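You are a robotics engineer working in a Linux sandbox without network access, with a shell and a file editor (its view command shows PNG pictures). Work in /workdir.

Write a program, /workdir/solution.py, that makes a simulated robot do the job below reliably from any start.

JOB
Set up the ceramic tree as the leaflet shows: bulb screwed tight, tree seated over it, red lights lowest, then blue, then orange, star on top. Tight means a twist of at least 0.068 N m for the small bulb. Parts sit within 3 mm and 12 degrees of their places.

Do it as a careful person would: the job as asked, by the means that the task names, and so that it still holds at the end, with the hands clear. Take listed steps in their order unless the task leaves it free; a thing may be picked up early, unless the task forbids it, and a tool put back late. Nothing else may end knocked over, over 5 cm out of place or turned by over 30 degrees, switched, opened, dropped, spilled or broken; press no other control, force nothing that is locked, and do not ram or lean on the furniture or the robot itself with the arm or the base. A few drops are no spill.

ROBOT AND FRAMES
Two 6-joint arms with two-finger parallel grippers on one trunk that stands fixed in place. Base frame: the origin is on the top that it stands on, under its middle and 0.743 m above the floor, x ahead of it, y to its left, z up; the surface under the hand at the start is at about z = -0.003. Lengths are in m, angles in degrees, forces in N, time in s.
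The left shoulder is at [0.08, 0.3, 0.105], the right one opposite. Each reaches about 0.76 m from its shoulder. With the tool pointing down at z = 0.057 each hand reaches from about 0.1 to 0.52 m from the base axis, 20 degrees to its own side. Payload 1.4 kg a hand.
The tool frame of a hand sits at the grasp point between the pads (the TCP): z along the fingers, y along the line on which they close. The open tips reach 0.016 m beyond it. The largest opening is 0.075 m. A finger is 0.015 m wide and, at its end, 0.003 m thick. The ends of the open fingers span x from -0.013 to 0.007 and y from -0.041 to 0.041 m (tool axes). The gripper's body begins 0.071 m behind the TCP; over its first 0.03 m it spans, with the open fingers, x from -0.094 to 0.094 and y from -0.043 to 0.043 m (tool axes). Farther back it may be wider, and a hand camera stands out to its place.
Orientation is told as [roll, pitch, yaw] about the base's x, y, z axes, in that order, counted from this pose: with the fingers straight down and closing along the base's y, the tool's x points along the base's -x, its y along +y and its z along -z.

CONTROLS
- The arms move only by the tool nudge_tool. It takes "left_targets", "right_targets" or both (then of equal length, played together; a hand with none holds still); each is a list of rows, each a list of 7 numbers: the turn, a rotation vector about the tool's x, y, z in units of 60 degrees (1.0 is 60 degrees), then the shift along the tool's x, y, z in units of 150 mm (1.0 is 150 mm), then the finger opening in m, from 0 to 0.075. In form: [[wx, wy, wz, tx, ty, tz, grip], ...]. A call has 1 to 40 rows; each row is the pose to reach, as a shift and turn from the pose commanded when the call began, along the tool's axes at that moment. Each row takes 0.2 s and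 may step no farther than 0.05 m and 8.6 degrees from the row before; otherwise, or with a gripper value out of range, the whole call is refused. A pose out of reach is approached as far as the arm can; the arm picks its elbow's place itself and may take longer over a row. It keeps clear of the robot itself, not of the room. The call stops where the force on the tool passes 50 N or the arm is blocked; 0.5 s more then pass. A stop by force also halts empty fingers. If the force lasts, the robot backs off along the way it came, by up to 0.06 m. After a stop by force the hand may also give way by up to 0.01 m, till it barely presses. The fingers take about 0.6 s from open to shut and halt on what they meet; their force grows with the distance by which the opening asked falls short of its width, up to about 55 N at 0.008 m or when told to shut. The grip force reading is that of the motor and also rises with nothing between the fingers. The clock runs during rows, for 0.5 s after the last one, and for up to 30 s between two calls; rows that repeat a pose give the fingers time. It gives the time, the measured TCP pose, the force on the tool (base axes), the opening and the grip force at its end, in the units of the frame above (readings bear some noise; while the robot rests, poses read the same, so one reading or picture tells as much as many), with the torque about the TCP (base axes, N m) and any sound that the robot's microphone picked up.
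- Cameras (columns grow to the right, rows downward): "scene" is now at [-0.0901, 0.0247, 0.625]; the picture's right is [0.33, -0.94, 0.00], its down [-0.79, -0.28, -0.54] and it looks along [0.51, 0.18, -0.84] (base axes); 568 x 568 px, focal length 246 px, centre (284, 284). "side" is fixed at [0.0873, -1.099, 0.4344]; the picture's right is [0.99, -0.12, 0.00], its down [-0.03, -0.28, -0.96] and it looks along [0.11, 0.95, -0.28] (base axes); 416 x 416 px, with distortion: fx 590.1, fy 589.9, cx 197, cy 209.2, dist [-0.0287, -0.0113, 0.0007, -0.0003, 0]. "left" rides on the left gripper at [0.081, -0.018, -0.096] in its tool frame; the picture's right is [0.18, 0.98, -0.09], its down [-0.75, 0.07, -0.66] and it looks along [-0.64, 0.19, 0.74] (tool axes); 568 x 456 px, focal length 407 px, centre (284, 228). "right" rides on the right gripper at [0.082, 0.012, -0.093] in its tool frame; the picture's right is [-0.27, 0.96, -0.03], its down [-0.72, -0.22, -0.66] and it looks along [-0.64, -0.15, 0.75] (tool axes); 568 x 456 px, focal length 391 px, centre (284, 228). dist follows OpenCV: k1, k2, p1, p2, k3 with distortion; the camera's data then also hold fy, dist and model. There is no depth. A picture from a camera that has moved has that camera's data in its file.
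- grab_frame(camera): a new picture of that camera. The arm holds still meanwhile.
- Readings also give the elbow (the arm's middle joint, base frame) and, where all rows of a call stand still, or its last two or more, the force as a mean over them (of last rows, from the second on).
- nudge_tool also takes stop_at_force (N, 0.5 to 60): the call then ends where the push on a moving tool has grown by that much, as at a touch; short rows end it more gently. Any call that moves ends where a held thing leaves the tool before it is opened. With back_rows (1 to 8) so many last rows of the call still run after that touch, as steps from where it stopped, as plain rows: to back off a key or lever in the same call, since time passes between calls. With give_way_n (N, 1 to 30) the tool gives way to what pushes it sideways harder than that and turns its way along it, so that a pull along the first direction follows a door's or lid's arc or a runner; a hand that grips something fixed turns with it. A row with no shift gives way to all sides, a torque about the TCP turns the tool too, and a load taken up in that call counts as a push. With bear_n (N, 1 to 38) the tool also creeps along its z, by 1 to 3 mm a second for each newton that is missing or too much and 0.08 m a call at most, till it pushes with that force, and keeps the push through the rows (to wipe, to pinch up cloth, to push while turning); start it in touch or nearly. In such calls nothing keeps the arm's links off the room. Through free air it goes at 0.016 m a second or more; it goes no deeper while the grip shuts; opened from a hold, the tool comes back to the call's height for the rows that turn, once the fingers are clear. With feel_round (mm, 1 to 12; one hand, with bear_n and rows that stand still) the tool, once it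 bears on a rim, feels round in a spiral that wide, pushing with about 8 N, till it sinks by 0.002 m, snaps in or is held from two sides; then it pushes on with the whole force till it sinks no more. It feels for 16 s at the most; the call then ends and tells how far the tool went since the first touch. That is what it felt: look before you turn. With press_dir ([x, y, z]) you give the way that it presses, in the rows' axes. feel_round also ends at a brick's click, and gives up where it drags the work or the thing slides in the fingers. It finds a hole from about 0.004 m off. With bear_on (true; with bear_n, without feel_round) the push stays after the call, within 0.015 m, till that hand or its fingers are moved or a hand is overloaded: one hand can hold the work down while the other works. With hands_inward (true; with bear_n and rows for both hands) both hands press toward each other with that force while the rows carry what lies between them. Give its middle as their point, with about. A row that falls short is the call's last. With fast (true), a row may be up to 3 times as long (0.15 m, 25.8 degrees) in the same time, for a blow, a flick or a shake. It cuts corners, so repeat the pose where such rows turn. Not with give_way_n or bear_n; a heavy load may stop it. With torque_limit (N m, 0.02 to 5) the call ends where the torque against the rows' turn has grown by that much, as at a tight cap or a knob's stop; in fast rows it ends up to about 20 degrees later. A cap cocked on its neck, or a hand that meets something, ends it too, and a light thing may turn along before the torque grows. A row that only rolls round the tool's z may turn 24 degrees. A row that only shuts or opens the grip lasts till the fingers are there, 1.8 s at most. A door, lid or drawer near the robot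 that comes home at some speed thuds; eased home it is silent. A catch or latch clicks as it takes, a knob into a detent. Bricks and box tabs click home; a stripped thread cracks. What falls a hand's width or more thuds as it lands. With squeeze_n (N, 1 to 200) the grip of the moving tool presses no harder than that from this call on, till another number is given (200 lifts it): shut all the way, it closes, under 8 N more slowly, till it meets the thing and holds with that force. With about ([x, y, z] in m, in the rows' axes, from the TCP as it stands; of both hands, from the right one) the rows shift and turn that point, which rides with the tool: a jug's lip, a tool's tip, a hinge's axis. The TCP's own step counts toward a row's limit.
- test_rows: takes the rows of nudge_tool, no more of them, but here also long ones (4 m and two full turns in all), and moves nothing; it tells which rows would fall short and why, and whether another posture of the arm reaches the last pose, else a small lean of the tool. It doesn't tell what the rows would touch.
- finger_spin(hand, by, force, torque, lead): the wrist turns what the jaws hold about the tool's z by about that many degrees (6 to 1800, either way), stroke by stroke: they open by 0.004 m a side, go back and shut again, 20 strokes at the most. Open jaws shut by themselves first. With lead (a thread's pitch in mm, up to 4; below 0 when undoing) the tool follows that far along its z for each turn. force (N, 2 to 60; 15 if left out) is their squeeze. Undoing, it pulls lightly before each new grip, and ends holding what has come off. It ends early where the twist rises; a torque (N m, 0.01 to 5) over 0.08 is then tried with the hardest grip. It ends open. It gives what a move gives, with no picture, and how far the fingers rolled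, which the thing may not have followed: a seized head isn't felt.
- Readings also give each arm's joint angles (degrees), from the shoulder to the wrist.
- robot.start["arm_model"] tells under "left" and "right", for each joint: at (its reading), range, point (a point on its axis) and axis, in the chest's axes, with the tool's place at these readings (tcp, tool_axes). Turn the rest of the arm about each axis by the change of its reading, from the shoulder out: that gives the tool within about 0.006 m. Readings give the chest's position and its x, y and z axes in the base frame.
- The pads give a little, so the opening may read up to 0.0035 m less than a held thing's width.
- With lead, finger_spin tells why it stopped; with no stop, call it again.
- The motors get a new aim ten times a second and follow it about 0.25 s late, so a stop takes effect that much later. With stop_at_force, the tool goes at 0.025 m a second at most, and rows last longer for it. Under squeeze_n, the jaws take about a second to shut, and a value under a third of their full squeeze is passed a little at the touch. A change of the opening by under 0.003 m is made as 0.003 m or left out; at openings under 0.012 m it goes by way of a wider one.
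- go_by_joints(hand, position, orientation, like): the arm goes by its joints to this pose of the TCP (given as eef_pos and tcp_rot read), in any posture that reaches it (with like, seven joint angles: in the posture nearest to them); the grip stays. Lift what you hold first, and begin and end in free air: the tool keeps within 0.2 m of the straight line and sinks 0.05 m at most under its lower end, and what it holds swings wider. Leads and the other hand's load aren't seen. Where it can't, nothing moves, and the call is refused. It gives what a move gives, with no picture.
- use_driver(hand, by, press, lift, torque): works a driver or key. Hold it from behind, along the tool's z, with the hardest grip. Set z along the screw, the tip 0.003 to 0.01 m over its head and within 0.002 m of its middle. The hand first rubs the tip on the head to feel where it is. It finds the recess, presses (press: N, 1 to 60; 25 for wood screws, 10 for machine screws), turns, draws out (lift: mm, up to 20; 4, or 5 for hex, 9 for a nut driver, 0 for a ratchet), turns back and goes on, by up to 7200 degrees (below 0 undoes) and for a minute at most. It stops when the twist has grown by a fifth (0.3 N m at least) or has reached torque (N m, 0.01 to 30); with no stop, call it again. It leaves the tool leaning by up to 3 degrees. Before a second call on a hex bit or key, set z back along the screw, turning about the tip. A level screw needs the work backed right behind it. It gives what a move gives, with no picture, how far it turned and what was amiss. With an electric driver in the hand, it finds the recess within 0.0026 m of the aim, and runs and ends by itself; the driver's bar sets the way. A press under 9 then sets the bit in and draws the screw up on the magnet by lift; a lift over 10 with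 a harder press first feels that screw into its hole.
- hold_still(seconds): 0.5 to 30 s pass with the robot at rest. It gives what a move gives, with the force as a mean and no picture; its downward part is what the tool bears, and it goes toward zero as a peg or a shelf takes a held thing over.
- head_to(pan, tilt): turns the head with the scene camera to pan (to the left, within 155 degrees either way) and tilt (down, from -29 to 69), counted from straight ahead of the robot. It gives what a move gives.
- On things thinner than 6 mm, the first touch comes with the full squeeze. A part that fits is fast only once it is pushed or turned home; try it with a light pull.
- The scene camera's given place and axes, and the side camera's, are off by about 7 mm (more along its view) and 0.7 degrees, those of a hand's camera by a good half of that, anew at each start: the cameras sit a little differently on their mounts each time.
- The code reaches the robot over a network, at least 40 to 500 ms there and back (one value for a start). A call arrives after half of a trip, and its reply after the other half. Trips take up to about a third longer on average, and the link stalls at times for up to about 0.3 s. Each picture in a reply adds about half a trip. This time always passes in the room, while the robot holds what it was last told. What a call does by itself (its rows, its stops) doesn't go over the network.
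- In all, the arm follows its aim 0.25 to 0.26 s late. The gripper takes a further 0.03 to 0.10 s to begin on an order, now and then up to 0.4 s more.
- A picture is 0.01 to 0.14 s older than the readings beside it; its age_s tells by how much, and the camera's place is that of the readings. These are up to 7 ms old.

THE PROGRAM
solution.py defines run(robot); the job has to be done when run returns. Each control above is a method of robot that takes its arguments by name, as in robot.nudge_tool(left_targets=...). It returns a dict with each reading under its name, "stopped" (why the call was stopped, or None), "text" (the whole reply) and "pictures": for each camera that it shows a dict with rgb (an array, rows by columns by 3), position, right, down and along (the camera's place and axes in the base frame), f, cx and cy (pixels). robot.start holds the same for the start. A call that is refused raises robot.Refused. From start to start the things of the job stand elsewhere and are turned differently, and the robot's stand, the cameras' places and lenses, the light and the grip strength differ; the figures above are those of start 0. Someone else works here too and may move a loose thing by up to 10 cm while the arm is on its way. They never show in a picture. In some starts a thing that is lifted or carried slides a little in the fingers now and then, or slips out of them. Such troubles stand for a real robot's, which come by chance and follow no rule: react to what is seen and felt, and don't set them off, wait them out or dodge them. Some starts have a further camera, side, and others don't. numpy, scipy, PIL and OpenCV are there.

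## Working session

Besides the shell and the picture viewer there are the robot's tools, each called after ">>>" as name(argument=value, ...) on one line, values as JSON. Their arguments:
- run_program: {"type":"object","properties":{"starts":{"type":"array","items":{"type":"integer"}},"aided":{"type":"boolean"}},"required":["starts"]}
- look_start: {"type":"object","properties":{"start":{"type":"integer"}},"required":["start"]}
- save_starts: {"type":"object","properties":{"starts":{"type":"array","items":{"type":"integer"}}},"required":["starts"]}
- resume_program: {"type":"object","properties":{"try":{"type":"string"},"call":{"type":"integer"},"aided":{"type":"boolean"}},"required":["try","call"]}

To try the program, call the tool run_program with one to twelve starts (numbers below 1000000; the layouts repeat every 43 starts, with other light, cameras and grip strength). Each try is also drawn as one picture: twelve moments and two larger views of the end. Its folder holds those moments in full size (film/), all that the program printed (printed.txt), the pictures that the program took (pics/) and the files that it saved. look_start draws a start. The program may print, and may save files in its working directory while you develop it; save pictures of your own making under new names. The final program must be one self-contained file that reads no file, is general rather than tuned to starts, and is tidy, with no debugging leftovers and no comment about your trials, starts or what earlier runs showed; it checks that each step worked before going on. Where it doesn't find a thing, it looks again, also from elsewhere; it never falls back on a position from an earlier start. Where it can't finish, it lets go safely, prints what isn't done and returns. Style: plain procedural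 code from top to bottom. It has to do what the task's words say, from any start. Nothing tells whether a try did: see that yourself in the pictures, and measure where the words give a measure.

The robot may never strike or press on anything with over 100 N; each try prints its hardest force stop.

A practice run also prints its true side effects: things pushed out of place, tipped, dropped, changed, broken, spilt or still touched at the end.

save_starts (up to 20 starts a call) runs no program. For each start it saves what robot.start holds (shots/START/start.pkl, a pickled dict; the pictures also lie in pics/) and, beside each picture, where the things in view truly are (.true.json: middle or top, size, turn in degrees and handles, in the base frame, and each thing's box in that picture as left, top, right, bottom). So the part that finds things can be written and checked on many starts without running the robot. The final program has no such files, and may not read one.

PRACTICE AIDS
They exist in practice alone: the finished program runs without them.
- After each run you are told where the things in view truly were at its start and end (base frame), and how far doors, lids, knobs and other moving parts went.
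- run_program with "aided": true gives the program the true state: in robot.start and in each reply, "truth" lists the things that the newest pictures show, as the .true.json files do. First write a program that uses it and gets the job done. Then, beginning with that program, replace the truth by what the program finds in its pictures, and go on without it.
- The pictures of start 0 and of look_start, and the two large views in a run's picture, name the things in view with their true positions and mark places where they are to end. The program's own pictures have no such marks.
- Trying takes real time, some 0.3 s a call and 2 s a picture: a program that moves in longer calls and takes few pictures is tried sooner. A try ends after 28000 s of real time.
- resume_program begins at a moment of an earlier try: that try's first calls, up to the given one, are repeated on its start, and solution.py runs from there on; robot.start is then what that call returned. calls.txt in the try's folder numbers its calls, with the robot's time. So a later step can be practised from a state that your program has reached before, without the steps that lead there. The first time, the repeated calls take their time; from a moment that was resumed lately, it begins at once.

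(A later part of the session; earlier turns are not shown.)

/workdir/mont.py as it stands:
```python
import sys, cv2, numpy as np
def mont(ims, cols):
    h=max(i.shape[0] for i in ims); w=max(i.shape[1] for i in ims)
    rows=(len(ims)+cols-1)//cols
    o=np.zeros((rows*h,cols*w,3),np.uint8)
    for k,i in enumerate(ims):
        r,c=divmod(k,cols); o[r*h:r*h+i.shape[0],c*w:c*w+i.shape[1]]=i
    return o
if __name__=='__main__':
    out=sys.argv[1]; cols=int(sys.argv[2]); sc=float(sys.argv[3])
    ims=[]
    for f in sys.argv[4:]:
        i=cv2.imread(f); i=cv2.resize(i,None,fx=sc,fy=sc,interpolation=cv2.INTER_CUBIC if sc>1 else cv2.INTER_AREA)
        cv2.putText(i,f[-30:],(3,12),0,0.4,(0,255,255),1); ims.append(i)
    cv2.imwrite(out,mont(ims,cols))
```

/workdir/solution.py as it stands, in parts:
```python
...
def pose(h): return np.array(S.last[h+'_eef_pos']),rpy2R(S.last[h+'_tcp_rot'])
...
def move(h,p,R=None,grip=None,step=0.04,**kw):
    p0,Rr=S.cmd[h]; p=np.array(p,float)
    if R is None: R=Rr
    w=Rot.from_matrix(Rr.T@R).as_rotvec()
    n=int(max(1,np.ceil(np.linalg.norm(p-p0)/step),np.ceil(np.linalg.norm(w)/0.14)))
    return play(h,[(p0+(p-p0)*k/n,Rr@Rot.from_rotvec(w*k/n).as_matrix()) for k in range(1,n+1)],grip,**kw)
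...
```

View /workdir/view/a.png

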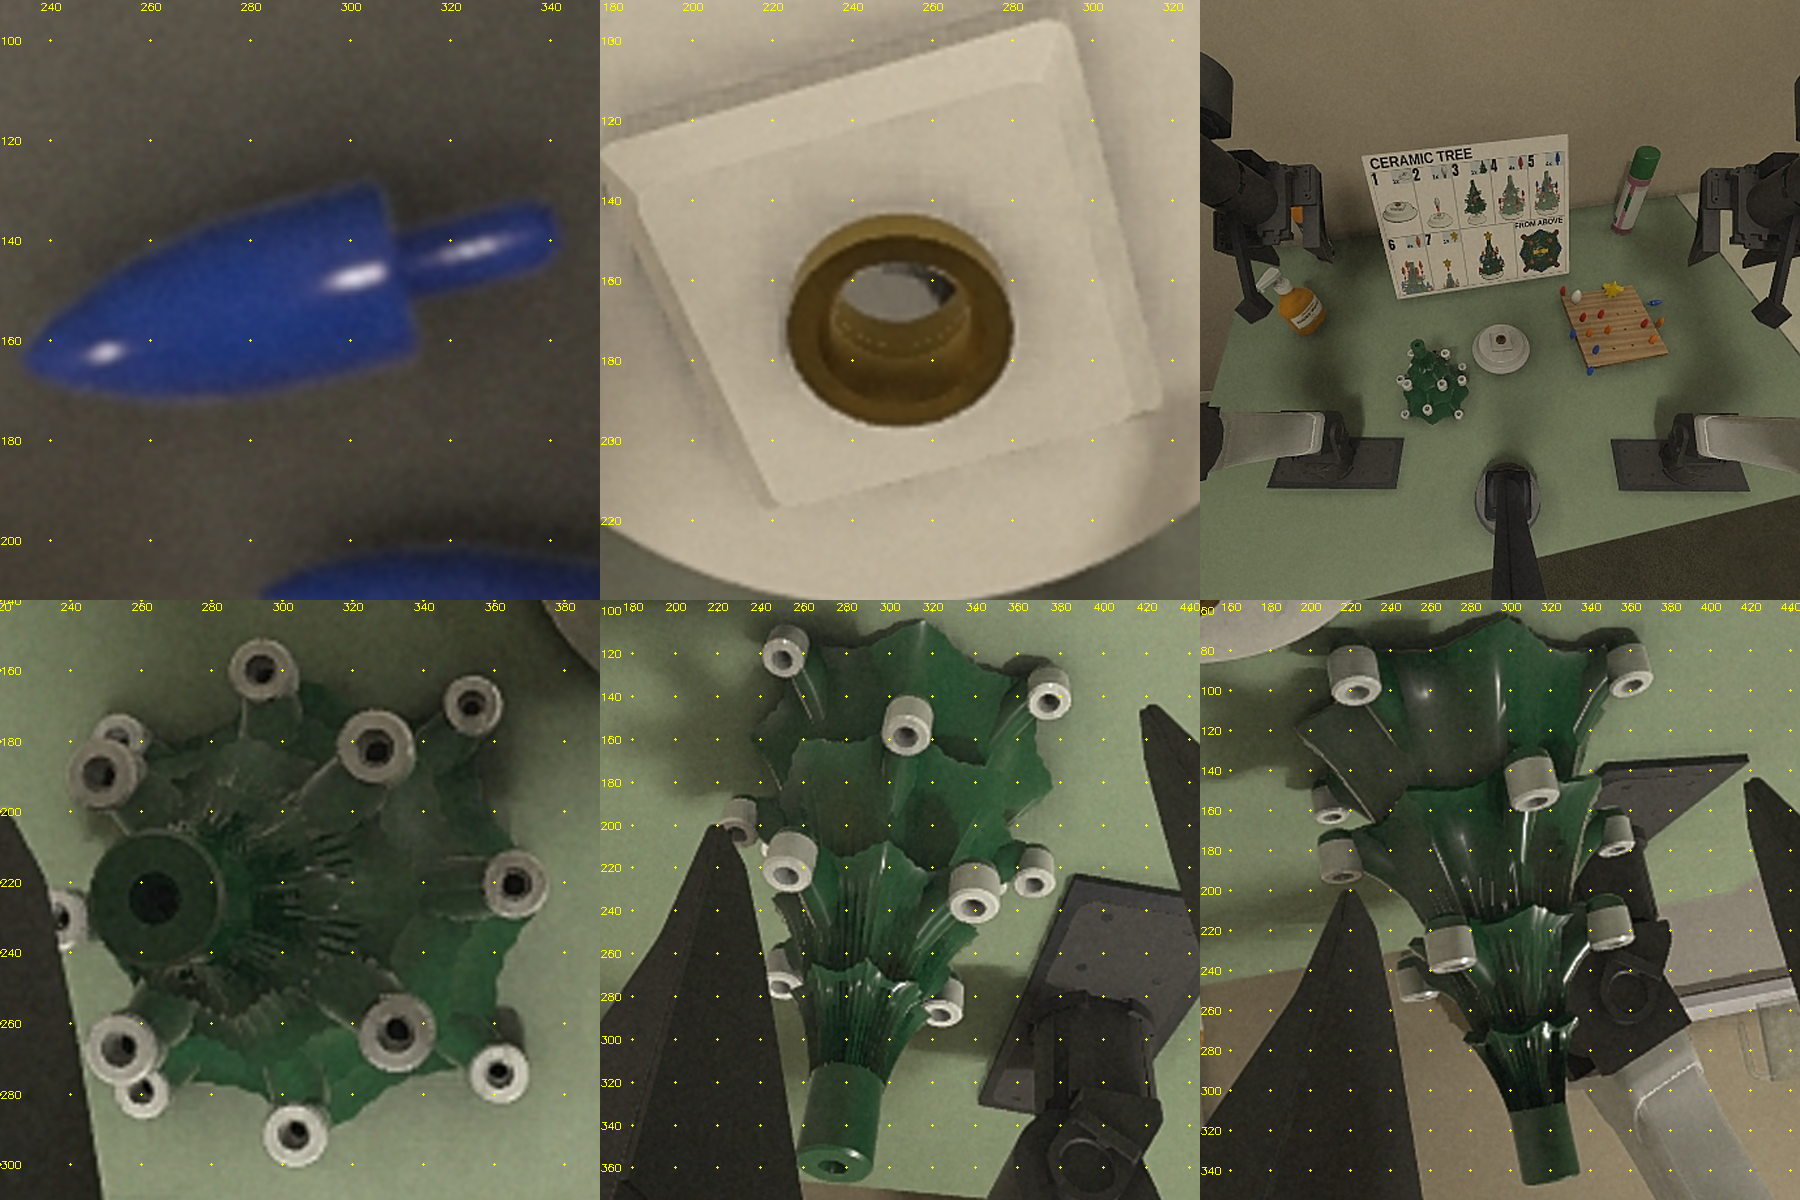

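```bash
cd /workdir && cat > t.py <<'E'
from lib0 import *
import json,cv2
from scipy.optimize import least_squares
np.set_printoptions(precision=4,suppress=True,linewidth=200)
B='runs/004_start2/pics/'
V={'008':((305,225,300,900,3.529),{1:[(264,668),(514,884),(295,1136)],2:[(377,749),(399,1033),(122,1049),(100,774)],0:[(472,705),(500,1073),(141,1091)],3:[(155,897)]}),
'013':((305,235,900,900,2.143),{0:[(784,658),(1049,701)],1:[(907,736),(1033,879)],2:[(788,872),(975,902),(783,985),(941,1013)],3:[(833,1166)]}),
'017':((295,205,1500,900,2),{0:[(1357,690),(1630,684),(1331,816)],1:[(1534,795),(1616,848),(1341,876)],2:[(1451,961),(1611,937)],3:[(1550,1178)]})}
C={k:json.load(open(B+k+'_right.json')) for k in V}
def res(x,show=False):
    r=list(x[:3])+[0]; z=list(x[3:6])+[0.180]; out=[]
    for i,(k,((a,b,c,d,s),pts)) in enumerate(V.items()):
        cam=C[k]; e=x[6+6*i:12+6*i]; Rc=Rot.from_rotvec(e[:3]).as_matrix()@np.array([cam['right'],cam['down'],cam['along']]).T; p=np.array(cam['position'])+e[3:]
        for t,L in pts.items():
            an=np.radians(90*np.arange(4)+(45 if t!=1 else 0))+x[-1]
            X=np.c_[0.191+r[t]*np.cos(an),0.14+r[t]*np.sin(an),np.full(4,z[t])]; Y=(X-p)@Rc; U=Y[:,:2]/Y[:,2:]*cam['f']+[283.5,227.5]
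            for u in L:
                u=np.array([a+(u[0]-c)/s,b+(u[1]-d)/s]); D=U-u; out+=list(D[np.argmin((D**2).sum(1))]/0.4)
        out+=list(e[:3]/0.04)+list(e[3:]/0.005)
    return np.array(out)
x=np.r_[0.07,0.057,0.043,0.03,0.07,0.11,np.zeros(19)]
s=least_squares(res,x,x_scale=0.01); print(s.x[:6],s.x[6:-1].reshape(3,6),s.x[-1],np.sqrt((s.fun**2).mean()))
E
python3 t.py
```

```text
[0.0682 0.055  0.0407 0.0188 0.0618 0.1045] [[ 0.0013 -0.025  -0.0108 -0.0031  0.0018 -0.0011]
 [-0.0185 -0.0226 -0.0213  0.0019  0.0002  0.0017]
 [-0.0539  0.001  -0.0184  0.0023 -0.0005  0.0062]] 0.010128508424952904 1.0644376737080663
```

```bash
cd /workdir; ls . runs
```

```text
.:
crop.py
lib0.py
mont.py
pics
plot.py
runs
shots
solution.py
start0
stats.py
t.py
view

runs:
003_start0
004_start2
005_start2
006_start2
```

```bash
cd /workdir && python3 -c "
import cv2
from mont import mont
ims=[]
for s in [12,13,14,15,16,17,18,19,20,21,23,24,26,27,28,29]:
    i=cv2.imread(f'shots/{s}/pics/000_scene.png')[90:440,30:540].copy()
    cv2.putText(i,str(s),(5,20),0,0.7,(0,255,255),2)
    ims.append(i)
cv2.imwrite('view/a.png',mont(ims,4))
"
```

```text
(no output)
```

View /workdir/view/a.png

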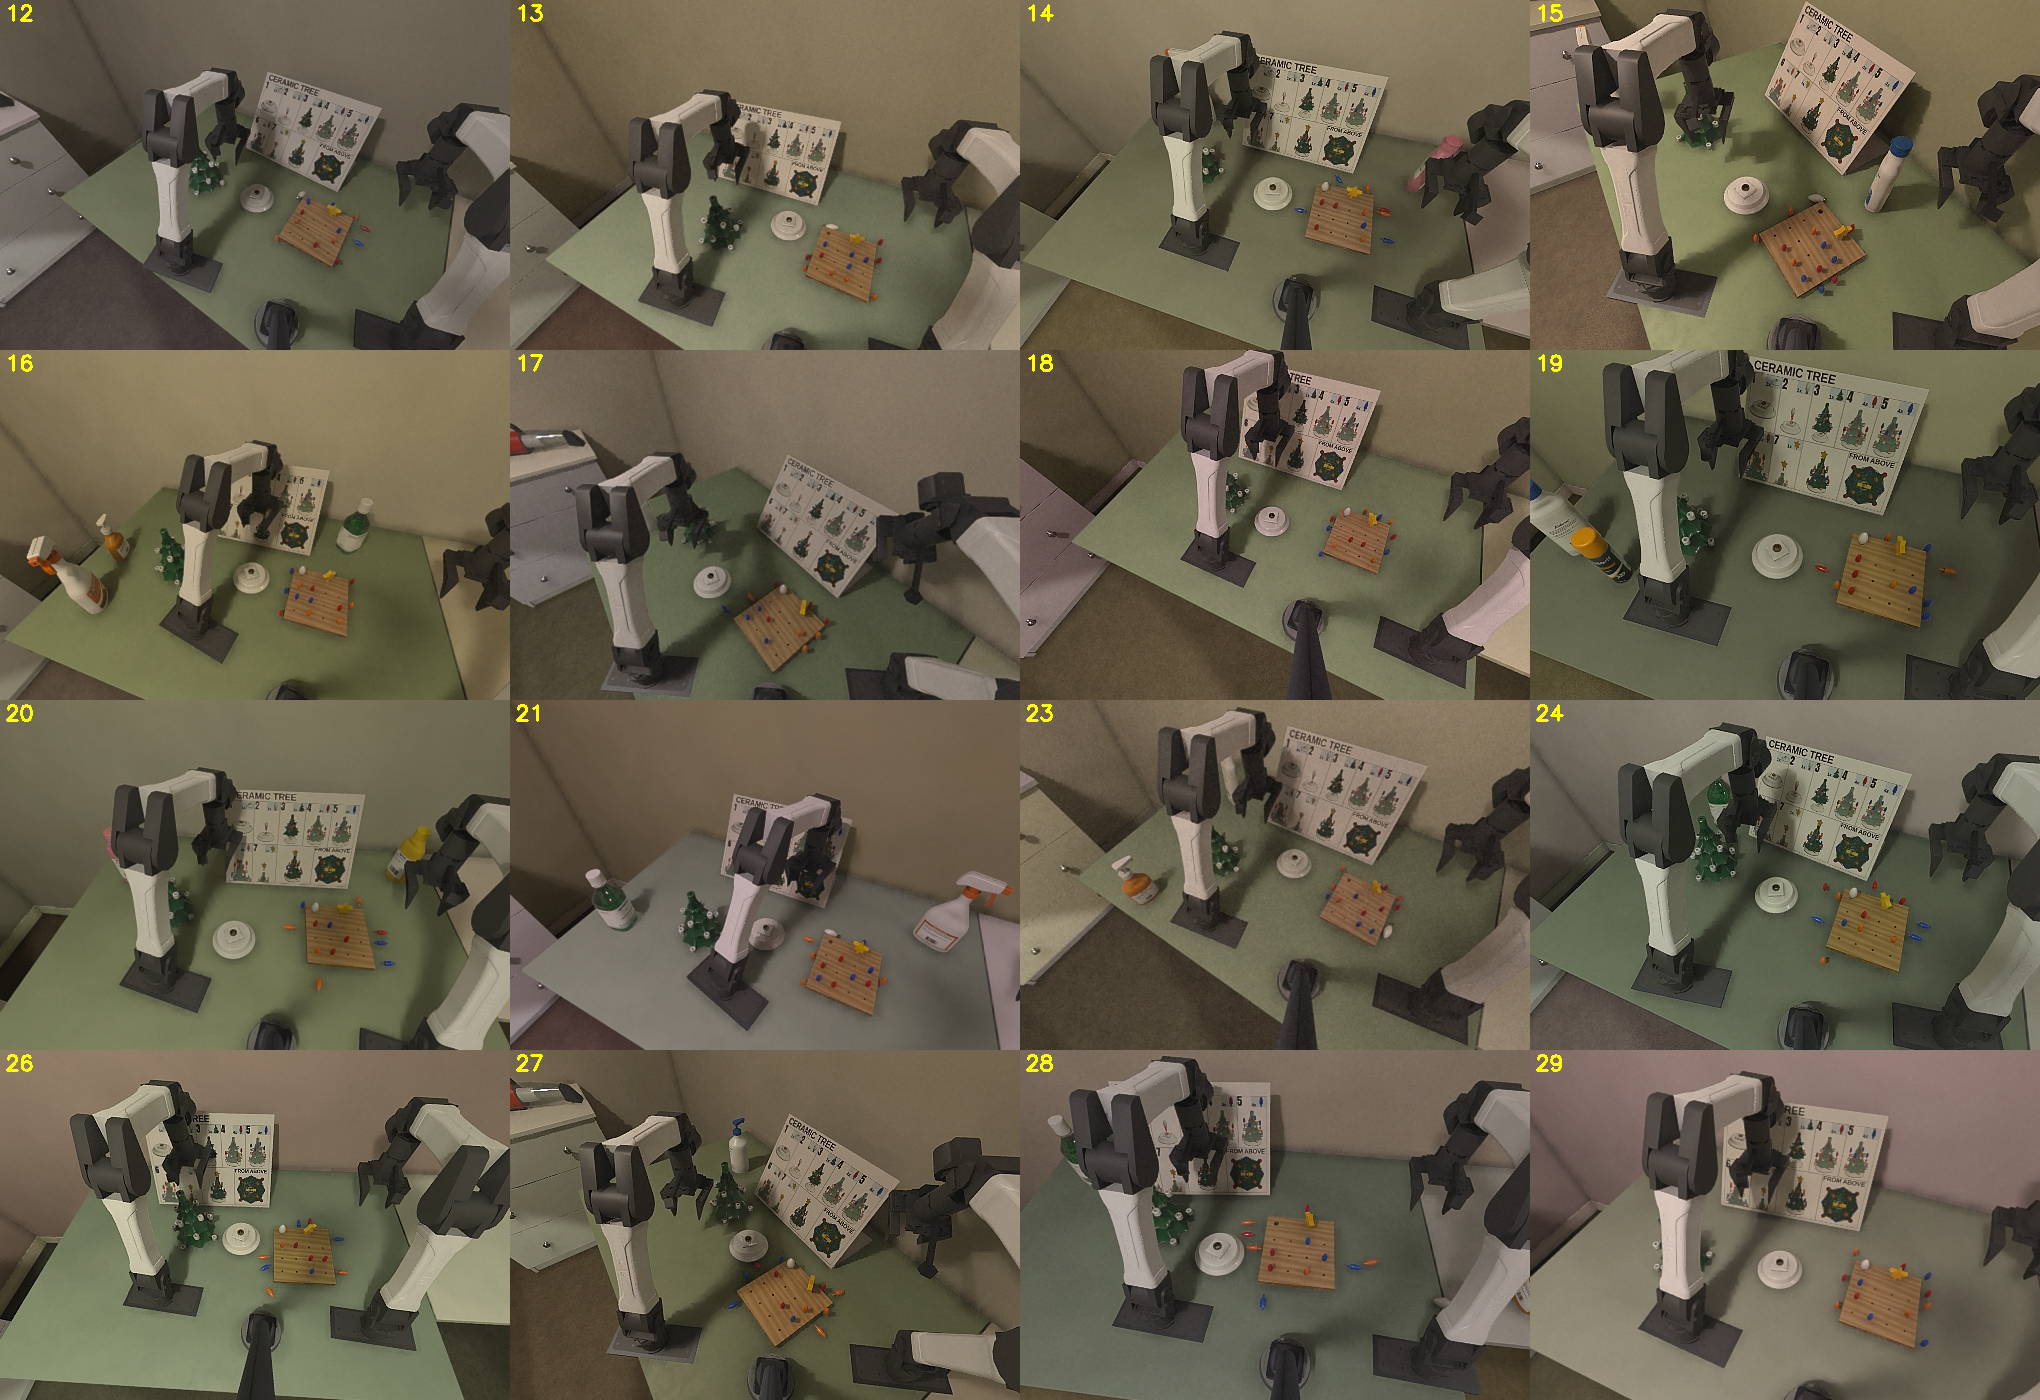

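```bash
mkdir -p /workdir/src && cd /workdir/src && cat > a_head.py <<'E'
"""Sets up the ceramic tree: bulb, tree, red, blue and orange lights, star."""
from types import SimpleNamespace

import cv2
import numpy as np
from scipy import ndimage
from scipy.optimize import least_squares
from scipy.spatial import ConvexHull
from scipy.spatial.transform import Rotation

MM = 0.001
DEG = np.pi / 180
UP = np.array([0.0, 0.0, 1.0])
SIDE = {"left": 1, "right": -1}
OTHER = {"left": "right", "right": "left"}

S = SimpleNamespace()  # all that is known about the robot and the room


class Trouble(Exception):
    """A step did not go as planned."""


E
cat > b_kin.py <<'E'
# ---------------------------------------------------------------- geometry

def unit(v):
    return v / (np.linalg.norm(v, axis=-1, keepdims=True) + 1e-12)


def wrap(angle, period=2 * np.pi):
    return (angle + period / 2) % period - period / 2


def turn(axis, angle):
    """4x4 turn(s) about the x, y or z axis (0, 1, 2)."""
    angle = np.asarray(angle, float)
    T = np.zeros(angle.shape + (4, 4))
    i, j = (axis + 1) % 3, (axis + 2) % 3
    T[..., axis, axis] = T[..., 3, 3] = 1
    T[..., i, i] = T[..., j, j] = np.cos(angle)
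    T[..., j, i] = np.sin(angle)
    T[..., i, j] = -T[..., j, i]
    return T


def shift(x, y, z):
    """4x4 shift(s)."""
    v = np.stack(np.broadcast_arrays(x, y, z), -1)
    T = np.zeros(v.shape[:-1] + (4, 4)) + np.eye(4)
    T[..., :3, 3] = v
    return T


def small_move(v):
    """4x4 move(s) from a shift and a rotation vector."""
    v = np.asarray(v, float)
    T = shift(v[..., 0], v[..., 1], v[..., 2])
    T[..., :3, :3] = Rotation.from_rotvec(v[..., 3:6]).as_matrix()
    return T


def move_size(T):
    """The shift and rotation vector of 4x4 move(s)."""
    return np.concatenate([T[..., :3, 3], Rotation.from_matrix(T[..., :3, :3]).as_rotvec()], -1)


inv = np.linalg.inv


def carry(T, points):
    """Points (n, 3) carried by move(s) T."""
    return np.asarray(points, float) @ np.swapaxes(T[..., :3, :3], -1, -2) + T[..., None, :3, 3]


def point_of(T, point):
    return carry(T, [point])[..., 0, :]


def heading(v):
    return np.arctan2(v[..., 1], v[..., 0])


# ---------------------------------------------------------------- the arms
# Joint angles are kept in radians, with the same signs for both arms.

TOOL = shift(0.044, 0, 0.1663)  # from the wrist's centre to the TCP
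LOWEST = np.array([-145, -88, 2, -88, -84, -118]) * DEG
HIGHEST = np.array([145, 118, 175, 88, 84, 118]) * DEG


def shoulder(hand):
    return np.array([0.06, 0.3 * SIDE[hand], 0.105])


def links(hand, q):
    """The frames of the six links and of the TCP at joint angles q."""
    frames = [shift(*shoulder(hand)) @ turn(2, q[..., 0])]
    steps = [((0.02, 0, 0), 1), ((0, 0, 0.264), 1), ((-0.06, 0, 0.245), 1), ((0, 0, 0.074), 0), ((0, 0, 0), 2)]
    for j, (offset, axis) in enumerate(steps):
        frames.append(frames[-1] @ shift(*offset) @ turn(axis, q[..., j + 1]))
    return frames + [frames[-1] @ TOOL]


def tool_at(hand, q):
    return links(hand, q)[-1]


def joints_for(hand, T):
    """Joint angles that put the TCP at pose(s) T; NaN where it is out of reach."""
    wrist = (T @ inv(TOOL))[..., :3, 3] - shoulder(hand)
    yaw = heading(wrist)
    M = turn(2, -yaw) @ T
    lean = -np.arcsin(np.clip(M[..., 1, 2], -1, 1))
    roll = np.arctan2(M[..., 1, 0], M[..., 1, 1])
    pitch = np.arctan2(M[..., 0, 2], M[..., 2, 2]) % (2 * np.pi)
    x = np.hypot(wrist[..., 0], wrist[..., 1]) - 0.02 - 0.074 * np.sin(pitch)
    z = wrist[..., 2] - 0.074 * np.cos(pitch)
    upper, fore = 0.264, np.hypot(0.06, 0.245)
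    c = (x * x + z * z - upper ** 2 - fore ** 2) / (2 * upper * fore)
    bend = np.arccos(np.where(np.abs(c) <= 1, c, np.nan))
    lift = np.arctan2(x, z) - np.arctan2(fore * np.sin(bend), upper + fore * np.cos(bend))
    elbow = bend + np.arctan2(0.06, 0.245)
    return np.stack([yaw, lift, elbow, pitch - lift - elbow, lean, roll], -1)


def joint_room(q):
    """How far the nearest joint is from its end, or the elbow from being stretched."""
    room = np.minimum(np.minimum(q - LOWEST, HIGHEST - q).min(-1), q[..., 2] - 24 * DEG)
    return np.nan_to_num(room, nan=-1.0)


E
cat > d_plan.py <<'E'
# ---------------------------------------------------------------- keeping clear
# The arm is a set of balls; the room is a list of rods, boxes and upright cones.

def row_of_balls(a, b, radius, count):
    return np.c_[np.linspace(a, b, count), np.full(count, radius)]


ARM_BALLS = {
    1: row_of_balls((0, 0, 0.11), (0, 0, 0.264), 0.052, 4),
    2: np.r_[row_of_balls((-0.06, 0, 0.05), (-0.06, 0, 0.2), 0.04, 5), [(-0.06, 0, 0.245, 0.05)]],
    3: np.array([(0, 0, 0.035, 0.04), (-0.065, 0, 0.074, 0.046), (-0.05, 0, 0.04, 0.036)]),
    5: np.r_[row_of_balls((0, 0, -0.005), (0, 0, 0.065), 0.039, 4), [(-0.035, 0, 0.068, 0.027)],
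             [(x, y, 0.094, 0.022) for x in (-0.039, -0.013, 0.013, 0.039) for y in (-0.03, 0, 0.03)]],
}
# One finger as balls in mm: x, distance from the pad, z, radius.
FINGER_BALLS = MM * np.array([
    (5, 1.5, 14, 2.2), (1.5, 1.5, 14, 2.2), (-2, 1.5, 14, 2.2), (4.5, 2, 9, 2.8), (-1, 2, 9, 2.8), (-6.5, 2, 9, 2.8),
    (4, 2.7, 3, 3.5), (-4, 2.7, 3, 3.5), (-11, 2.7, 3, 3.5), (3, 3.7, -4, 4.7), (-7, 3.7, -4, 4.7),
    (-16, 3.7, -4, 4.7), (2, 5, -13, 6.5), (-10, 5, -13, 6.5), (-22, 5, -13, 6.5), (1, 7, -24, 9),
    (-15, 7, -24, 9), (-30, 7, -24, 9), (-2, 9.5, -38, 12), (-24, 9.5, -38, 12), (-44, 9.5, -38, 12),
    (-4, 12, -55, 16), (-32, 12, -55, 16), (-62, 12, -53, 17), (-84, 12, -59, 18)])


def hand_balls(hand, opening):
    """Balls for the fingers, the camera and its stalk, in the tool's frame."""
    finger = FINGER_BALLS + (0, opening / 2, 0, 0)
    case = point_of(S.mount[hand], (0, 0, -0.015))
    stalk = row_of_balls((0, case[1] / 3, -0.12), case, 0.015, 5)[:-1]
    return np.r_[finger, finger * (1, -1, 1, 1), stalk, [(*case, 0.027)]]


def robot_balls(hand, q, opening, load=None):
    """Centres (..., n, 3) and radii of the balls of an arm and of what it holds."""
    frames = links(hand, q)
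    groups = [(frames[k], balls) for k, balls in ARM_BALLS.items()] + [(frames[6], hand_balls(hand, opening))]
    if load is not None:
        groups.append((frames[6], load))
    return (np.concatenate([carry(T, balls[:, :3]) for T, balls in groups], -2),
            np.concatenate([balls[:, 3] for _, balls in groups]))


def rod(a, b, radius):
    a, b = np.asarray(a, float), np.asarray(b, float)
    return "rod", (a + b) / 2, np.linalg.norm(b - a) / 2 + radius, (a, b, radius)


def box(T, half):
    return "box", T[:3, 3], np.linalg.norm(half), (inv(T), np.asarray(half, float))


def cone(foot, height, r_low, r_high):
    return "cone", foot + UP * height / 2, np.hypot(height / 2, max(r_low, r_high)), (foot, height, r_low, r_high)


def distance_to(solid, p):
    kind, _, _, size = solid
    if kind == "rod":
        a, b, radius = size
        t = np.clip((p - a) @ (b - a) / ((b - a) @ (b - a) + 1e-12), 0, 1)
        return np.linalg.norm(p - a - t[:, None] * (b - a), axis=1) - radius
    if kind == "box":
        out = np.abs(carry(size[0], p)) - size[1]
        return np.linalg.norm(np.maximum(out, 0), axis=1) + np.minimum(out.max(1), 0)
    foot, height, r_low, r_high = size
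    r, z = np.hypot(p[:, 0] - foot[0], p[:, 1] - foot[1]) - r_low, p[:, 2] - foot[2]
    dr = r_high - r_low
    t = np.clip((r * dr + z * height) / (dr * dr + height * height), 0, 1)
    side = np.hypot(r - t * dr, z - t * height)
    top, bottom = np.hypot(np.maximum(r - dr, 0), z - height), np.hypot(np.maximum(r, 0), z)
    inside = (z > 0) & (z < height) & (r < dr * z / height)
    return np.minimum(side, np.minimum(top, bottom)) * np.where(inside, -1, 1)


def clearance(hand, q, solids, opening, load=None, table_slack=0.0, far=0.03):
    """The least gap (up to far) between the arm at each posture and the solids or the table."""
    centres, radii = robot_balls(hand, np.atleast_2d(q), opening, load)
    count = len(centres)
    p, r = centres.reshape(-1, 3), np.tile(radii, count)
    gap = np.minimum(p[:, 2] - table_height() + table_slack - r, far)
    for solid in solids:
        middle, reach = solid[1], solid[2] + far
        near = np.flatnonzero(np.abs(p[:, 2] - middle[2]) < reach + r)
        near = near[((p[near] - middle) ** 2).sum(1) < (reach + r[near]) ** 2]
        if len(near):
            gap[near] = np.minimum(gap[near], distance_to(solid, p[near]) - r[near])
    own = len(ARM_BALLS[1]) + len(ARM_BALLS[2]) + len(ARM_BALLS[3])
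    trunk = np.concatenate([centres[:, :3], np.broadcast_to(shoulder(hand) - UP * 0.01, (count, 1, 3))], 1)
    between = np.linalg.norm(centres[:, own:, None] - trunk[:, None], axis=-1).min(2) - radii[own:] - 0.062
    return np.minimum(gap.reshape(count, -1).min(1), between.min(1))


def robot_solids(hand):
    """The parts of the robot that this arm has to keep clear of."""
    other = OTHER[hand]
    frames = links(other, true_joints(other))
    solids = [rod((0.03, 0, 0), (0.03, 0, 0.06), 0.065), rod((0.02, 0, 0.06), (-0.13, 0, 0.62), 0.045),
              rod((-0.11, 0, 0.62), (-0.11, 0, 0.66), 0.09)]
    for side in SIDE:
        solids.append(box(shift(0.06, shoulder(side)[1], 0), (0.04, 0.102, 0.021)))
    solids.append(rod(shoulder(other) - UP * 0.08, shoulder(other), 0.075))
    for k, a, b, radius in [(1, (0, 0, 0), (0, 0, 0.264), 0.065), (2, (-0.05, 0, 0.03), (-0.06, 0, 0.245), 0.06),
                            (3, (-0.06, 0, 0.07), (0, 0, 0.06), 0.06), (5, (0, 0, 0), (0, 0, 0.1), 0.085),
                            (6, (0, -0.035, -0.005), (0, 0.035, -0.005), 0.04),
                            (6, (0, 0, -0.115), (0.09, 0, -0.11), 0.05)]:
        solids.append(rod(point_of(frames[k], a), point_of(frames[k], b), radius))
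    return solids


REACH = np.array([0.45, 0.45, 0.4, 0.27, 0.2, 0.14])  # how far the hand goes for a radian of each joint


def between_postures(a, b, step):
    count = int(np.ceil(np.linalg.norm((b - a) * REACH) / step)) + 1
    return np.linspace(a, b, max(count, 2))


def find_way(hand, start, goal, solids, opening, load=None, margin=0.016):
    """A list of postures from start to goal along which the arm keeps clear."""
    ends = clearance(hand, np.array([start, goal]), solids, opening, load)

    def is_free(a, b):
        for step in (0.06, 0.012):
            q = between_postures(a, b, step)
            need = np.full(len(q), margin)
            for end, gap in zip((start, goal), ends):
                need = np.minimum(need, gap - 0.002 + 0.15 * np.linalg.norm((q - end) * REACH, axis=1))
            if (clearance(hand, q, solids, opening, load) < need).any():
                return False
        return True

    def length(a, b):
        return np.linalg.norm((a - b) * (REACH + 0.15), axis=-1)

    if is_free(start, goal):
        return [start, goal]
    from_start, to_goal = [], []
    for spread in (0.12, 0.25, 0.45, 0.7):
        share = S.random.uniform(-0.1, 1.1, (150, 1)) + S.random.normal(0, spread / 2, (150, 6))
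        vias = start + np.clip(share, 0, 1) * (goal - start) + S.random.normal(0, spread * 0.6, (150, 6))
        vias[:, 1:3] -= S.random.uniform(0, spread * 1.3, (150, 2))
        vias = vias[joint_room(vias) > 2 * DEG]
        vias = vias[np.abs(joints_for(hand, tool_at(hand, vias)) - vias).max(1) < 1e-6]
        vias = vias[clearance(hand, vias, solids, opening, load) > margin + 0.006] if len(vias) else vias
        for via in vias[np.argsort(length(start, vias) + length(vias, goal))][:25]:
            first, second = is_free(start, via), is_free(via, goal)
            if first and second:
                return [start, via, goal]
            if first:
                from_start.append(via)
            if second:
                to_goal.append(via)
        pairs = sorted(((a, b) for a in from_start for b in to_goal),
                       key=lambda v: length(start, v[0]) + length(*v) + length(v[1], goal))
        for a, b in pairs[:40]:
            if is_free(a, b):
                return [start, a, b, goal]
    raise Trouble("no free way for the %s arm" % hand)


E
cd .. && cat > dev_collect.py <<'E'
import pickle,time
def table_height(): return S.tz
def true_joints(h): return joints_for(h,read_pose(h))
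def read_pose(h):
    T=shift(*S.reply[h+'_eef_pos']); T[:3,:3]=Rotation.from_euler('xyz',S.reply[h+'_tcp_rot'],degrees=True).as_matrix()@np.diag([-1.,1,-1]); return T
def cam_pose(c):
    T=shift(*c['position']); T[:3,:3]=Rotation.from_matrix(np.array([c['right'],c['down'],c['along']]).T).as_matrix(); return T
def follow(h,way,grip,still=3):
    P=[]
    for a,b in zip(way,way[1:]):
        n=1
        while True:
            T=tool_at(h,np.linspace(a,b,n+1)); d=move_size(inv(T[:-1])@T[1:])
            if np.linalg.norm(d[:,:3],axis=1).max()<0.045 and np.linalg.norm(d[:,3:],axis=1).max()<8*DEG: break
            n+=1
        P+=list(T[1:])
    P+=[P[-1]]*still
    for i in range(0,len(P),18):
        d=move_size(inv(S.cmd[h])@np.array(P[i:i+18]))
        S.reply=S.robot.nudge_tool(**{h+'_targets':np.c_[d[:,3:]/(60*DEG),d[:,:3]/0.15,np.full(len(d),grip)].tolist()})
        S.cmd[h]=P[i:i+18][-1]
        if S.reply['stopped'] or 'reach' in S.reply['text']:
            print('STOP',S.reply['stopped'],[l for l in S.reply['text'].split('\n') if 'reach' in l]); S.cmd[h]=read_pose(h); break
def go(h,q,solids,grip=0.075):
    follow(h,find_way(h,joints_for(h,S.cmd[h]),q,solids+robot_solids(h),0.075,margin=0.022),grip)
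def snap(c):
    r=S.robot.grab_frame(camera=c); p=r['pictures'][c]
    S.log.append(dict(cam=c,pic=p,reply={k:v for k,v in S.reply.items() if k not in('pictures','text','truth')},cmd=dict(S.cmd),truth=r['truth']))
def run(robot):
    t0=time.time()
    S.robot=robot; S.reply=robot.start; S.random=np.random.default_rng(1); S.log=[]
    S.cmd={h:read_pose(h) for h in SIDE}
    S.mount={h:inv(read_pose(h))@cam_pose(robot.start['pictures'][h]) for h in SIDE}
    tr=robot.start['truth']; g=lambda n:[t for t in tr if t['name']==n]
    base=g('tree base')[0]; tree=g('ceramic tree')[0]; S.tz=base['foot_top_z'][0]
    foot=lambda t:np.array([*t['centre'][:2],S.tz])
    small=[t for t in tr if t['name'] in('peg light','star','small bulb')]
    solids=[cone(foot(tree),0.2,0.085,0.015),cone(foot(base),0.045,0.065,0.05),box(shift(base['centre'][0]+0.34,0,0),(0.2,1,0.28)),box(shift(base['centre'][0]+0.5,0,0),(0.2,1,1))]
    S.all=solids+[rod(t['centre'],t['centre'],0.035) for t in small]
    park={h:np.array([25*SIDE[h],-55,88,55,0,0])*DEG for h in SIDE}
    for h in SIDE:
        q=true_joints(h); q2=q+np.array([0,-10,-15,0,0,0])*DEG; q2[3]=86*DEG; q2[1]-=15*DEG;q2[2]+=12*DEG
        follow(h,[q,q2,park[h]],0.075)
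    snap('scene')
    for h in SIDE:
        for w in [0.075,0.04,0.013,0.0]:
            follow(h,[park[h],park[h]],w,5); snap(h)
        q=S.random.uniform(LOWEST,HIGHEST,(400000,6)); q[:,0]=S.random.uniform(-110,70,len(q))*DEG*SIDE[h]; q=q[joint_room(q)>3*DEG]
        C=tool_at(h,q)@S.mount[h]; Q=[]
        targets=[tree]*12+[base]*5+list(S.random.permutation(small))[:6]+g('star')*2+g('small bulb')*2
        for t in targets:
            v=point_of(inv(C),np.array(t['centre'])); d=S.random.uniform(0.15,0.28) if t is tree else S.random.uniform(0.15,0.2)
            c=q[(np.hypot(v[:,0],v[:,1]+0.1*v[:,2])<0.16*v[:,2])&(v[:,2]>0.12)&(v[:,2]<d+0.05)&(C[:,2,2]<-0.5)]
            if not len(c): continue
            c=c[np.abs(joints_for(h,tool_at(h,c))-c).max(1)<1e-6]
            if not len(c): continue
            c=c[clearance(h,c,S.all+robot_solids(h),0.075)>0.025]
            if len(c): Q.append(c[S.random.integers(len(c))])
        cur=park[h]; print(h,len(Q))
        while Q:
            cur=Q.pop(int(np.argmin([np.abs(c-cur).max() for c in Q])))
            try: go(h,cur,S.all); snap(h)
            except Trouble as e: print(e)
        go(h,park[h],S.all)
    pickle.dump((robot.start,S.log),open('log.pkl','wb')); print('real',time.time()-t0)
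E
cat src/a_head.py src/b_kin.py src/d_plan.py dev_collect.py > solution.py; python3 -c "import solution"
```

```text
(no output)
```

>>> run_program(starts=[13,26,4], aided=true)

```text
start 13: the program crashed; ended at 17 s after 11 calls; force stops 0; side effects: none; picture: runs/007_start13/film.png
truly, at the start (base frame, m): tree base middle [0.368, 0.068, 0.014], turned -175.0 degrees; ceramic tree middle [0.278, 0.275, 0.084], turned 92.0 degrees; peg light middle [0.261, -0.012, 0.012], turned 50.0 degrees; peg light middle [0.277, -0.052, 0.017], turned 89.0 degrees; peg light middle [0.377, -0.226, 0.012], turned -170.0 degrees; peg light middle [0.311, -0.218, 0.012], turned 116.0 degrees; peg light middle [0.304, -0.139, 0.017], turned -66.0 degrees; peg light middle [0.264, -0.133, 0.017], turned -41.0 degrees; peg light middle [0.298, -0.18, 0.017], turned 176.0 degrees; peg light middle [0.317, -0.058, 0.017], turned 20.0 degrees; peg light middle [0.197, -0.2, 0.012], turned -37.0 degrees; peg light middle [0.225, -0.01, 0.012], turned -120.0 degrees; peg light middle [0.223, -0.126, 0.017], turned -117.0 degrees; peg light middle [0.23, -0.086, 0.017], turned -13.0 degrees; star middle [0.354, -0.147, 0.028], turned -90.0 degrees; small bulb middle [0.399, -0.07, 0.003], turned 132.0 degrees
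truly, at the end (base frame, m): tree base middle [0.368, 0.068, 0.014], turned -175.0 degrees; ceramic tree middle [0.278, 0.275, 0.084], turned 92.0 degrees; peg light middle [0.261, -0.012, 0.012], turned 50.0 degrees; peg light middle [0.277, -0.052, 0.017], turned 89.0 degrees; peg light middle [0.311, -0.218, 0.012], turned 116.0 degrees; peg light middle [0.304, -0.139, 0.017], turned -66.0 degrees; peg light middle [0.264, -0.133, 0.017], turned -41.0 degrees; peg light middle [0.298, -0.18, 0.017], turned 176.0 degrees; peg light middle [0.317, -0.058, 0.017], turned 20.0 degrees; peg light middle [0.197, -0.2, 0.012], turned -37.0 degrees; peg light middle [0.225, -0.01, 0.012], turned -120.0 degrees; peg light middle [0.223, -0.126, 0.017], turned -117.0 degrees; peg light middle [0.23, -0.086, 0.017], turned -13.0 degrees; star middle [0.354, -0.147, 0.028], turned -90.0 degrees; small bulb middle [0.399, -0.07, 0.003], turned 132.0 degrees
left 16
no free way for the left arm
no free way for the left arm
no free way for the left arm
no free way for the left arm
no free way for the left arm
no free way for the left arm
no free way for the left arm
no free way for the left arm
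no free way for the left arm
no free way for the left arm
no free way for the left arm
no free way for the left arm
no free way for the left arm
no free way for the left arm
no free way for the left arm
no free way for the left arm
Traceback (most recent call last):
  File "solution.py", line 354, in run
    go(h,park[h],S.all)
    ~~^^^^^^^^^^^^^^^^^
  File "solution.py", line 315, in go
    follow(h,find_way(h,joints_for(h,S.cmd[h]),q,solids+robot_solids(h),0.075,margin=0.022),grip)
             ~~~~~~~~^^^^^^^^^^^^^^^^^^^^^^^^^^^^^^^^^^^^^^^^^^^^^^^^^^^^^^^^^^^^^^^^^^^^^^
  File "solution.py", line 288, in find_way
    raise Trouble("no free way for the %s arm" % hand)
<run_path>.Trouble: no free way for the left arm

start 26: the program crashed; ended at 18 s after 11 calls; force stops 0; side effects: none; picture: runs/007_start26/film.png
truly, at the start (base frame, m): tree base middle [0.29, 0.107, 0.018], turned 76.0 degrees; ceramic tree middle [0.295, 0.269, 0.093], turned -60.0 degrees; peg light middle [0.395, -0.126, 0.002], turned 88.0 degrees; peg light middle [0.237, -0.127, 0.021], turned -53.0 degrees; peg light middle [0.277, -0.078, 0.021], turned 69.0 degrees; peg light middle [0.241, -0.171, 0.021], turned -71.0 degrees; peg light middle [0.38, -0.086, 0.002], turned -87.0 degrees; peg light middle [0.194, 0.011, 0.002], turned -143.0 degrees; peg light middle [0.335, -0.224, 0.002], turned 7.0 degrees; peg light middle [0.193, -0.131, 0.021], turned -57.0 degrees; peg light middle [0.117, -0.011, 0.002], turned 126.0 degrees; peg light middle [0.212, -0.228, 0.002], turned 4.0 degrees; peg light middle [0.23, 0.021, 0.002], turned 11.0 degrees; peg light middle [0.273, -0.033, 0.021], turned -123.0 degrees; star middle [0.335, -0.117, 0.033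], turned 128.0 degrees; small bulb middle [0.327, -0.029, 0.028], turned -148.0 degrees
truly, at the end (base frame, m): tree base middle [0.29, 0.107, 0.018], turned 76.0 degrees; ceramic tree middle [0.295, 0.269, 0.093], turned -60.0 degrees; peg light middle [0.395, -0.126, 0.002], turned 88.0 degrees; peg light middle [0.237, -0.127, 0.021], turned -53.0 degrees; peg light middle [0.277, -0.078, 0.021], turned 69.0 degrees; peg light middle [0.241, -0.171, 0.021], turned -71.0 degrees; peg light middle [0.38, -0.086, 0.002], turned -87.0 degrees; peg light middle [0.194, 0.011, 0.002], turned -143.0 degrees; peg light middle [0.335, -0.224, 0.002], turned 7.0 degrees; peg light middle [0.193, -0.131, 0.021], turned -57.0 degrees; peg light middle [0.117, -0.011, 0.002], turned 126.0 degrees; peg light middle [0.212, -0.228, 0.002], turned 4.0 degrees; peg light middle [0.23, 0.021, 0.002], turned 11.0 degrees; peg light middle [0.273, -0.033, 0.021], turned -123.0 degrees; star middle [0.335, -0.117, 0.033], turned 128.0 degrees; small bulb middle [0.327, -0.029, 0.028], turned -148.0 degrees
left 15
no free way for the left arm
no free way for the left arm
no free way for the left arm
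no free way for the left arm
no free way for the left arm
no free way for the left arm
no free way for the left arm
no free way for the left arm
no free way for the left arm
no free way for the left arm
no free way for the left arm
no free way for the left arm
no free way for the left arm
no free way for the left arm
no free way for the left arm
Traceback (most recent call last):
  File "solution.py", line 354, in run
    go(h,park[h],S.all)
    ~~^^^^^^^^^^^^^^^^^
  File "solution.py", line 315, in go
    follow(h,find_way(h,joints_for(h,S.cmd[h]),q,solids+robot_solids(h),0.075,margin=0.022),grip)
             ~~~~~~~~^^^^^^^^^^^^^^^^^^^^^^^^^^^^^^^^^^^^^^^^^^^^^^^^^^^^^^^^^^^^^^^^^^^^^^
  File "solution.py", line 288, in find_way
    raise Trouble("no free way for the %s arm" % hand)
<run_path>.Trouble: no free way for the left arm

start 4: the program crashed; ended at 19 s after 11 calls; force stops 0; side effects: none; picture: runs/007_start4/film.png
truly, at the start (base frame, m): tree base middle [0.29, 0.067, 0.017], turned 16.0 degrees; ceramic tree middle [0.325, 0.265, 0.085], turned 172.0 degrees; peg light middle [0.184, -0.099, 0.02], turned 83.0 degrees; peg light middle [0.214, -0.184, 0.02], turned 83.0 degrees; peg light middle [0.259, -0.149, 0.02], turned 83.0 degrees; peg light middle [0.145, -0.248, 0.015], turned 61.0 degrees; peg light middle [0.179, -0.139, 0.02], turned 83.0 degrees; peg light middle [0.221, -0.26, 0.015], turned 18.0 degrees; peg light middle [0.147, -0.081, 0.015], turned -132.0 degrees; peg light middle [0.174, -0.179, 0.02], turned 83.0 degrees; peg light middle [0.181, -0.259, 0.015], turned 113.0 degrees; peg light middle [0.219, -0.144, 0.02], turned 83.0 degrees; peg light middle [0.348, -0.129, 0.015], turned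 -175.0 degrees; peg light middle [0.254, -0.189, 0.02], turned 83.0 degrees; star middle [0.302, -0.194, 0.031], turned -97.0 degrees; small bulb middle [0.312, -0.115, 0.026], turned 83.0 degrees
truly, at the end (base frame, m): tree base middle [0.29, 0.067, 0.017], turned 16.0 degrees; ceramic tree middle [0.325, 0.265, 0.085], turned 172.0 degrees; peg light middle [0.184, -0.099, 0.02], turned 83.0 degrees; peg light middle [0.214, -0.184, 0.02], turned 83.0 degrees; peg light middle [0.259, -0.149, 0.02], turned 83.0 degrees; peg light middle [0.145, -0.248, 0.015], turned 61.0 degrees; peg light middle [0.179, -0.139, 0.02], turned 83.0 degrees; peg light middle [0.221, -0.26, 0.015], turned 18.0 degrees; peg light middle [0.147, -0.081, 0.015], turned -132.0 degrees; peg light middle [0.174, -0.179, 0.02], turned 83.0 degrees; peg light middle [0.181, -0.259, 0.015], turned 113.0 degrees; peg light middle [0.219, -0.144, 0.02], turned 83.0 degrees; peg light middle [0.348, -0.129, 0.015], turned -175.0 degrees; peg light middle [0.254, -0.189, 0.02], turned 83.0 degrees; star middle [0.302, -0.194, 0.031], turned -97.0 degrees; small bulb middle [0.312, -0.115, 0.026], turned 83.0 degrees
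left 20
no free way for the left arm
no free way for the left arm
no free way for the left arm
no free way for the left arm
no free way for the left arm
no free way for the left arm
no free way for the left arm
no free way for the left arm
no free way for the left arm
no free way for the left arm
no free way for the left arm
no free way for the left arm
no free way for the left arm
no free way for the left arm
no free way for the left arm
no free way for the left arm
no free way for the left arm
no free way for the left arm
no free way for the left arm
no free way for the left arm
Traceback (most recent call last):
  File "solution.py", line 354, in run
    go(h,park[h],S.all)
    ~~^^^^^^^^^^^^^^^^^
  File "solution.py", line 315, in go
    follow(h,find_way(h,joints_for(h,S.cmd[h]),q,solids+robot_solids(h),0.075,margin=0.022),grip)
             ~~~~~~~~^^^^^^^^^^^^^^^^^^^^^^^^^^^^^^^^^^^^^^^^^^^^^^^^^^^^^^^^^^^^^^^^^^^^^^
  File "solution.py", line 288, in find_way
    raise Trouble("no free way for the %s arm" % hand)
<run_path>.Trouble: no free way for the left arm
```

```bash
ls /workdir/runs; df -h /workdir
```

```text
003_start0
004_start2
005_start2
006_start2
007_start13
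007_start26
007_start4
Filesystem      Size  Used Avail Use% Mounted on
/dev/vda        252G  1.6G   80G   2% /
```

```bash
cd /workdir && python3 - <<'E'
import re
s=open('src/b_kin.py').read()
s=s[:s.index('def joint_room')]+'''def joint_room(q):
    """How far the arm is from a joint's end, from being stretched, or from having its wrist over the shoulder."""
    fore, pitch = q[..., 1] + q[..., 2], q[..., 1] + q[..., 2] + q[..., 3]
    out = 0.02 + 0.264 * np.sin(q[..., 1]) - 0.06 * np.cos(fore) + 0.245 * np.sin(fore) + 0.074 * np.sin(pitch)
    room = np.minimum(np.minimum(q - LOWEST, HIGHEST - q).min(-1), q[..., 2] - 24 * DEG)
    return np.nan_to_num(np.minimum(np.minimum(room, pitch - 20 * DEG), 4 * (out - 0.06)), nan=-1.0)


'''
open('src/b_kin.py','w').write(s)
s=open('src/d_plan.py').read()
s=s.replace("        vias = vias[np.abs(joints_for(hand, tool_at(hand, vias)) - vias).max(1) < 1e-6]\n","")
open('src/d_plan.py','w').write(s)
s=open('dev_collect.py').read()
s=s.replace("[25*SIDE[h],-55,88,55,0,0]","[25*SIDE[h],-40,100,50,0,0]").replace("<0.16*v[:,2]","<0.22*v[:,2]").replace("except Trouble as e: print(e)","except Trouble as e: print('x',end='')")
open('dev_collect.py','w').write(s)
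E
cat > fake.py <<'E'
import pickle,json,sys,numpy as np,time
import solution as X
from scipy.spatial.transform import Rotation
class Fake:
    class Refused(Exception): pass
    def __init__(s,n):
        s.start=pickle.load(open(f'shots/{n}/start.pkl','rb')); s.start['truth']=json.load(open(f'shots/{n}/pics/000_scene.true.json'))['things']; s.r=dict(s.start); s.t=0
    def nudge_tool(s,**k):
        for h in X.SIDE:
            if h+'_targets' in k:
                r=np.array(k[h+'_targets'][-1]); s.t+=0.5+0.2*len(k[h+'_targets'])
                T=X.shift(*s.r[h+'_eef_pos']); T[:3,:3]=Rotation.from_euler('xyz',s.r[h+'_tcp_rot'],degrees=True).as_matrix()@np.diag([-1.,1,-1])
                T=T@X.small_move(np.r_[r[3:6]*.15,r[:3]*np.pi/3]); s.r=dict(s.r)
                s.r[h+'_eef_pos']=T[:3,3]; s.r[h+'_tcp_rot']=Rotation.from_matrix(T[:3,:3]@np.diag([-1.,1,-1])).as_euler('xyz',degrees=True)
        return s.r
    def grab_frame(s,camera): return s.start
f=Fake(int(sys.argv[1])); X.run(f); print(f.t)
E
cat src/a_head.py src/b_kin.py src/d_plan.py dev_collect.py > solution.py; python3 fake.py 13; rm log.pkl
```

```text
left 18
right 19
real 4.961359262466431
115.89999999999996
```

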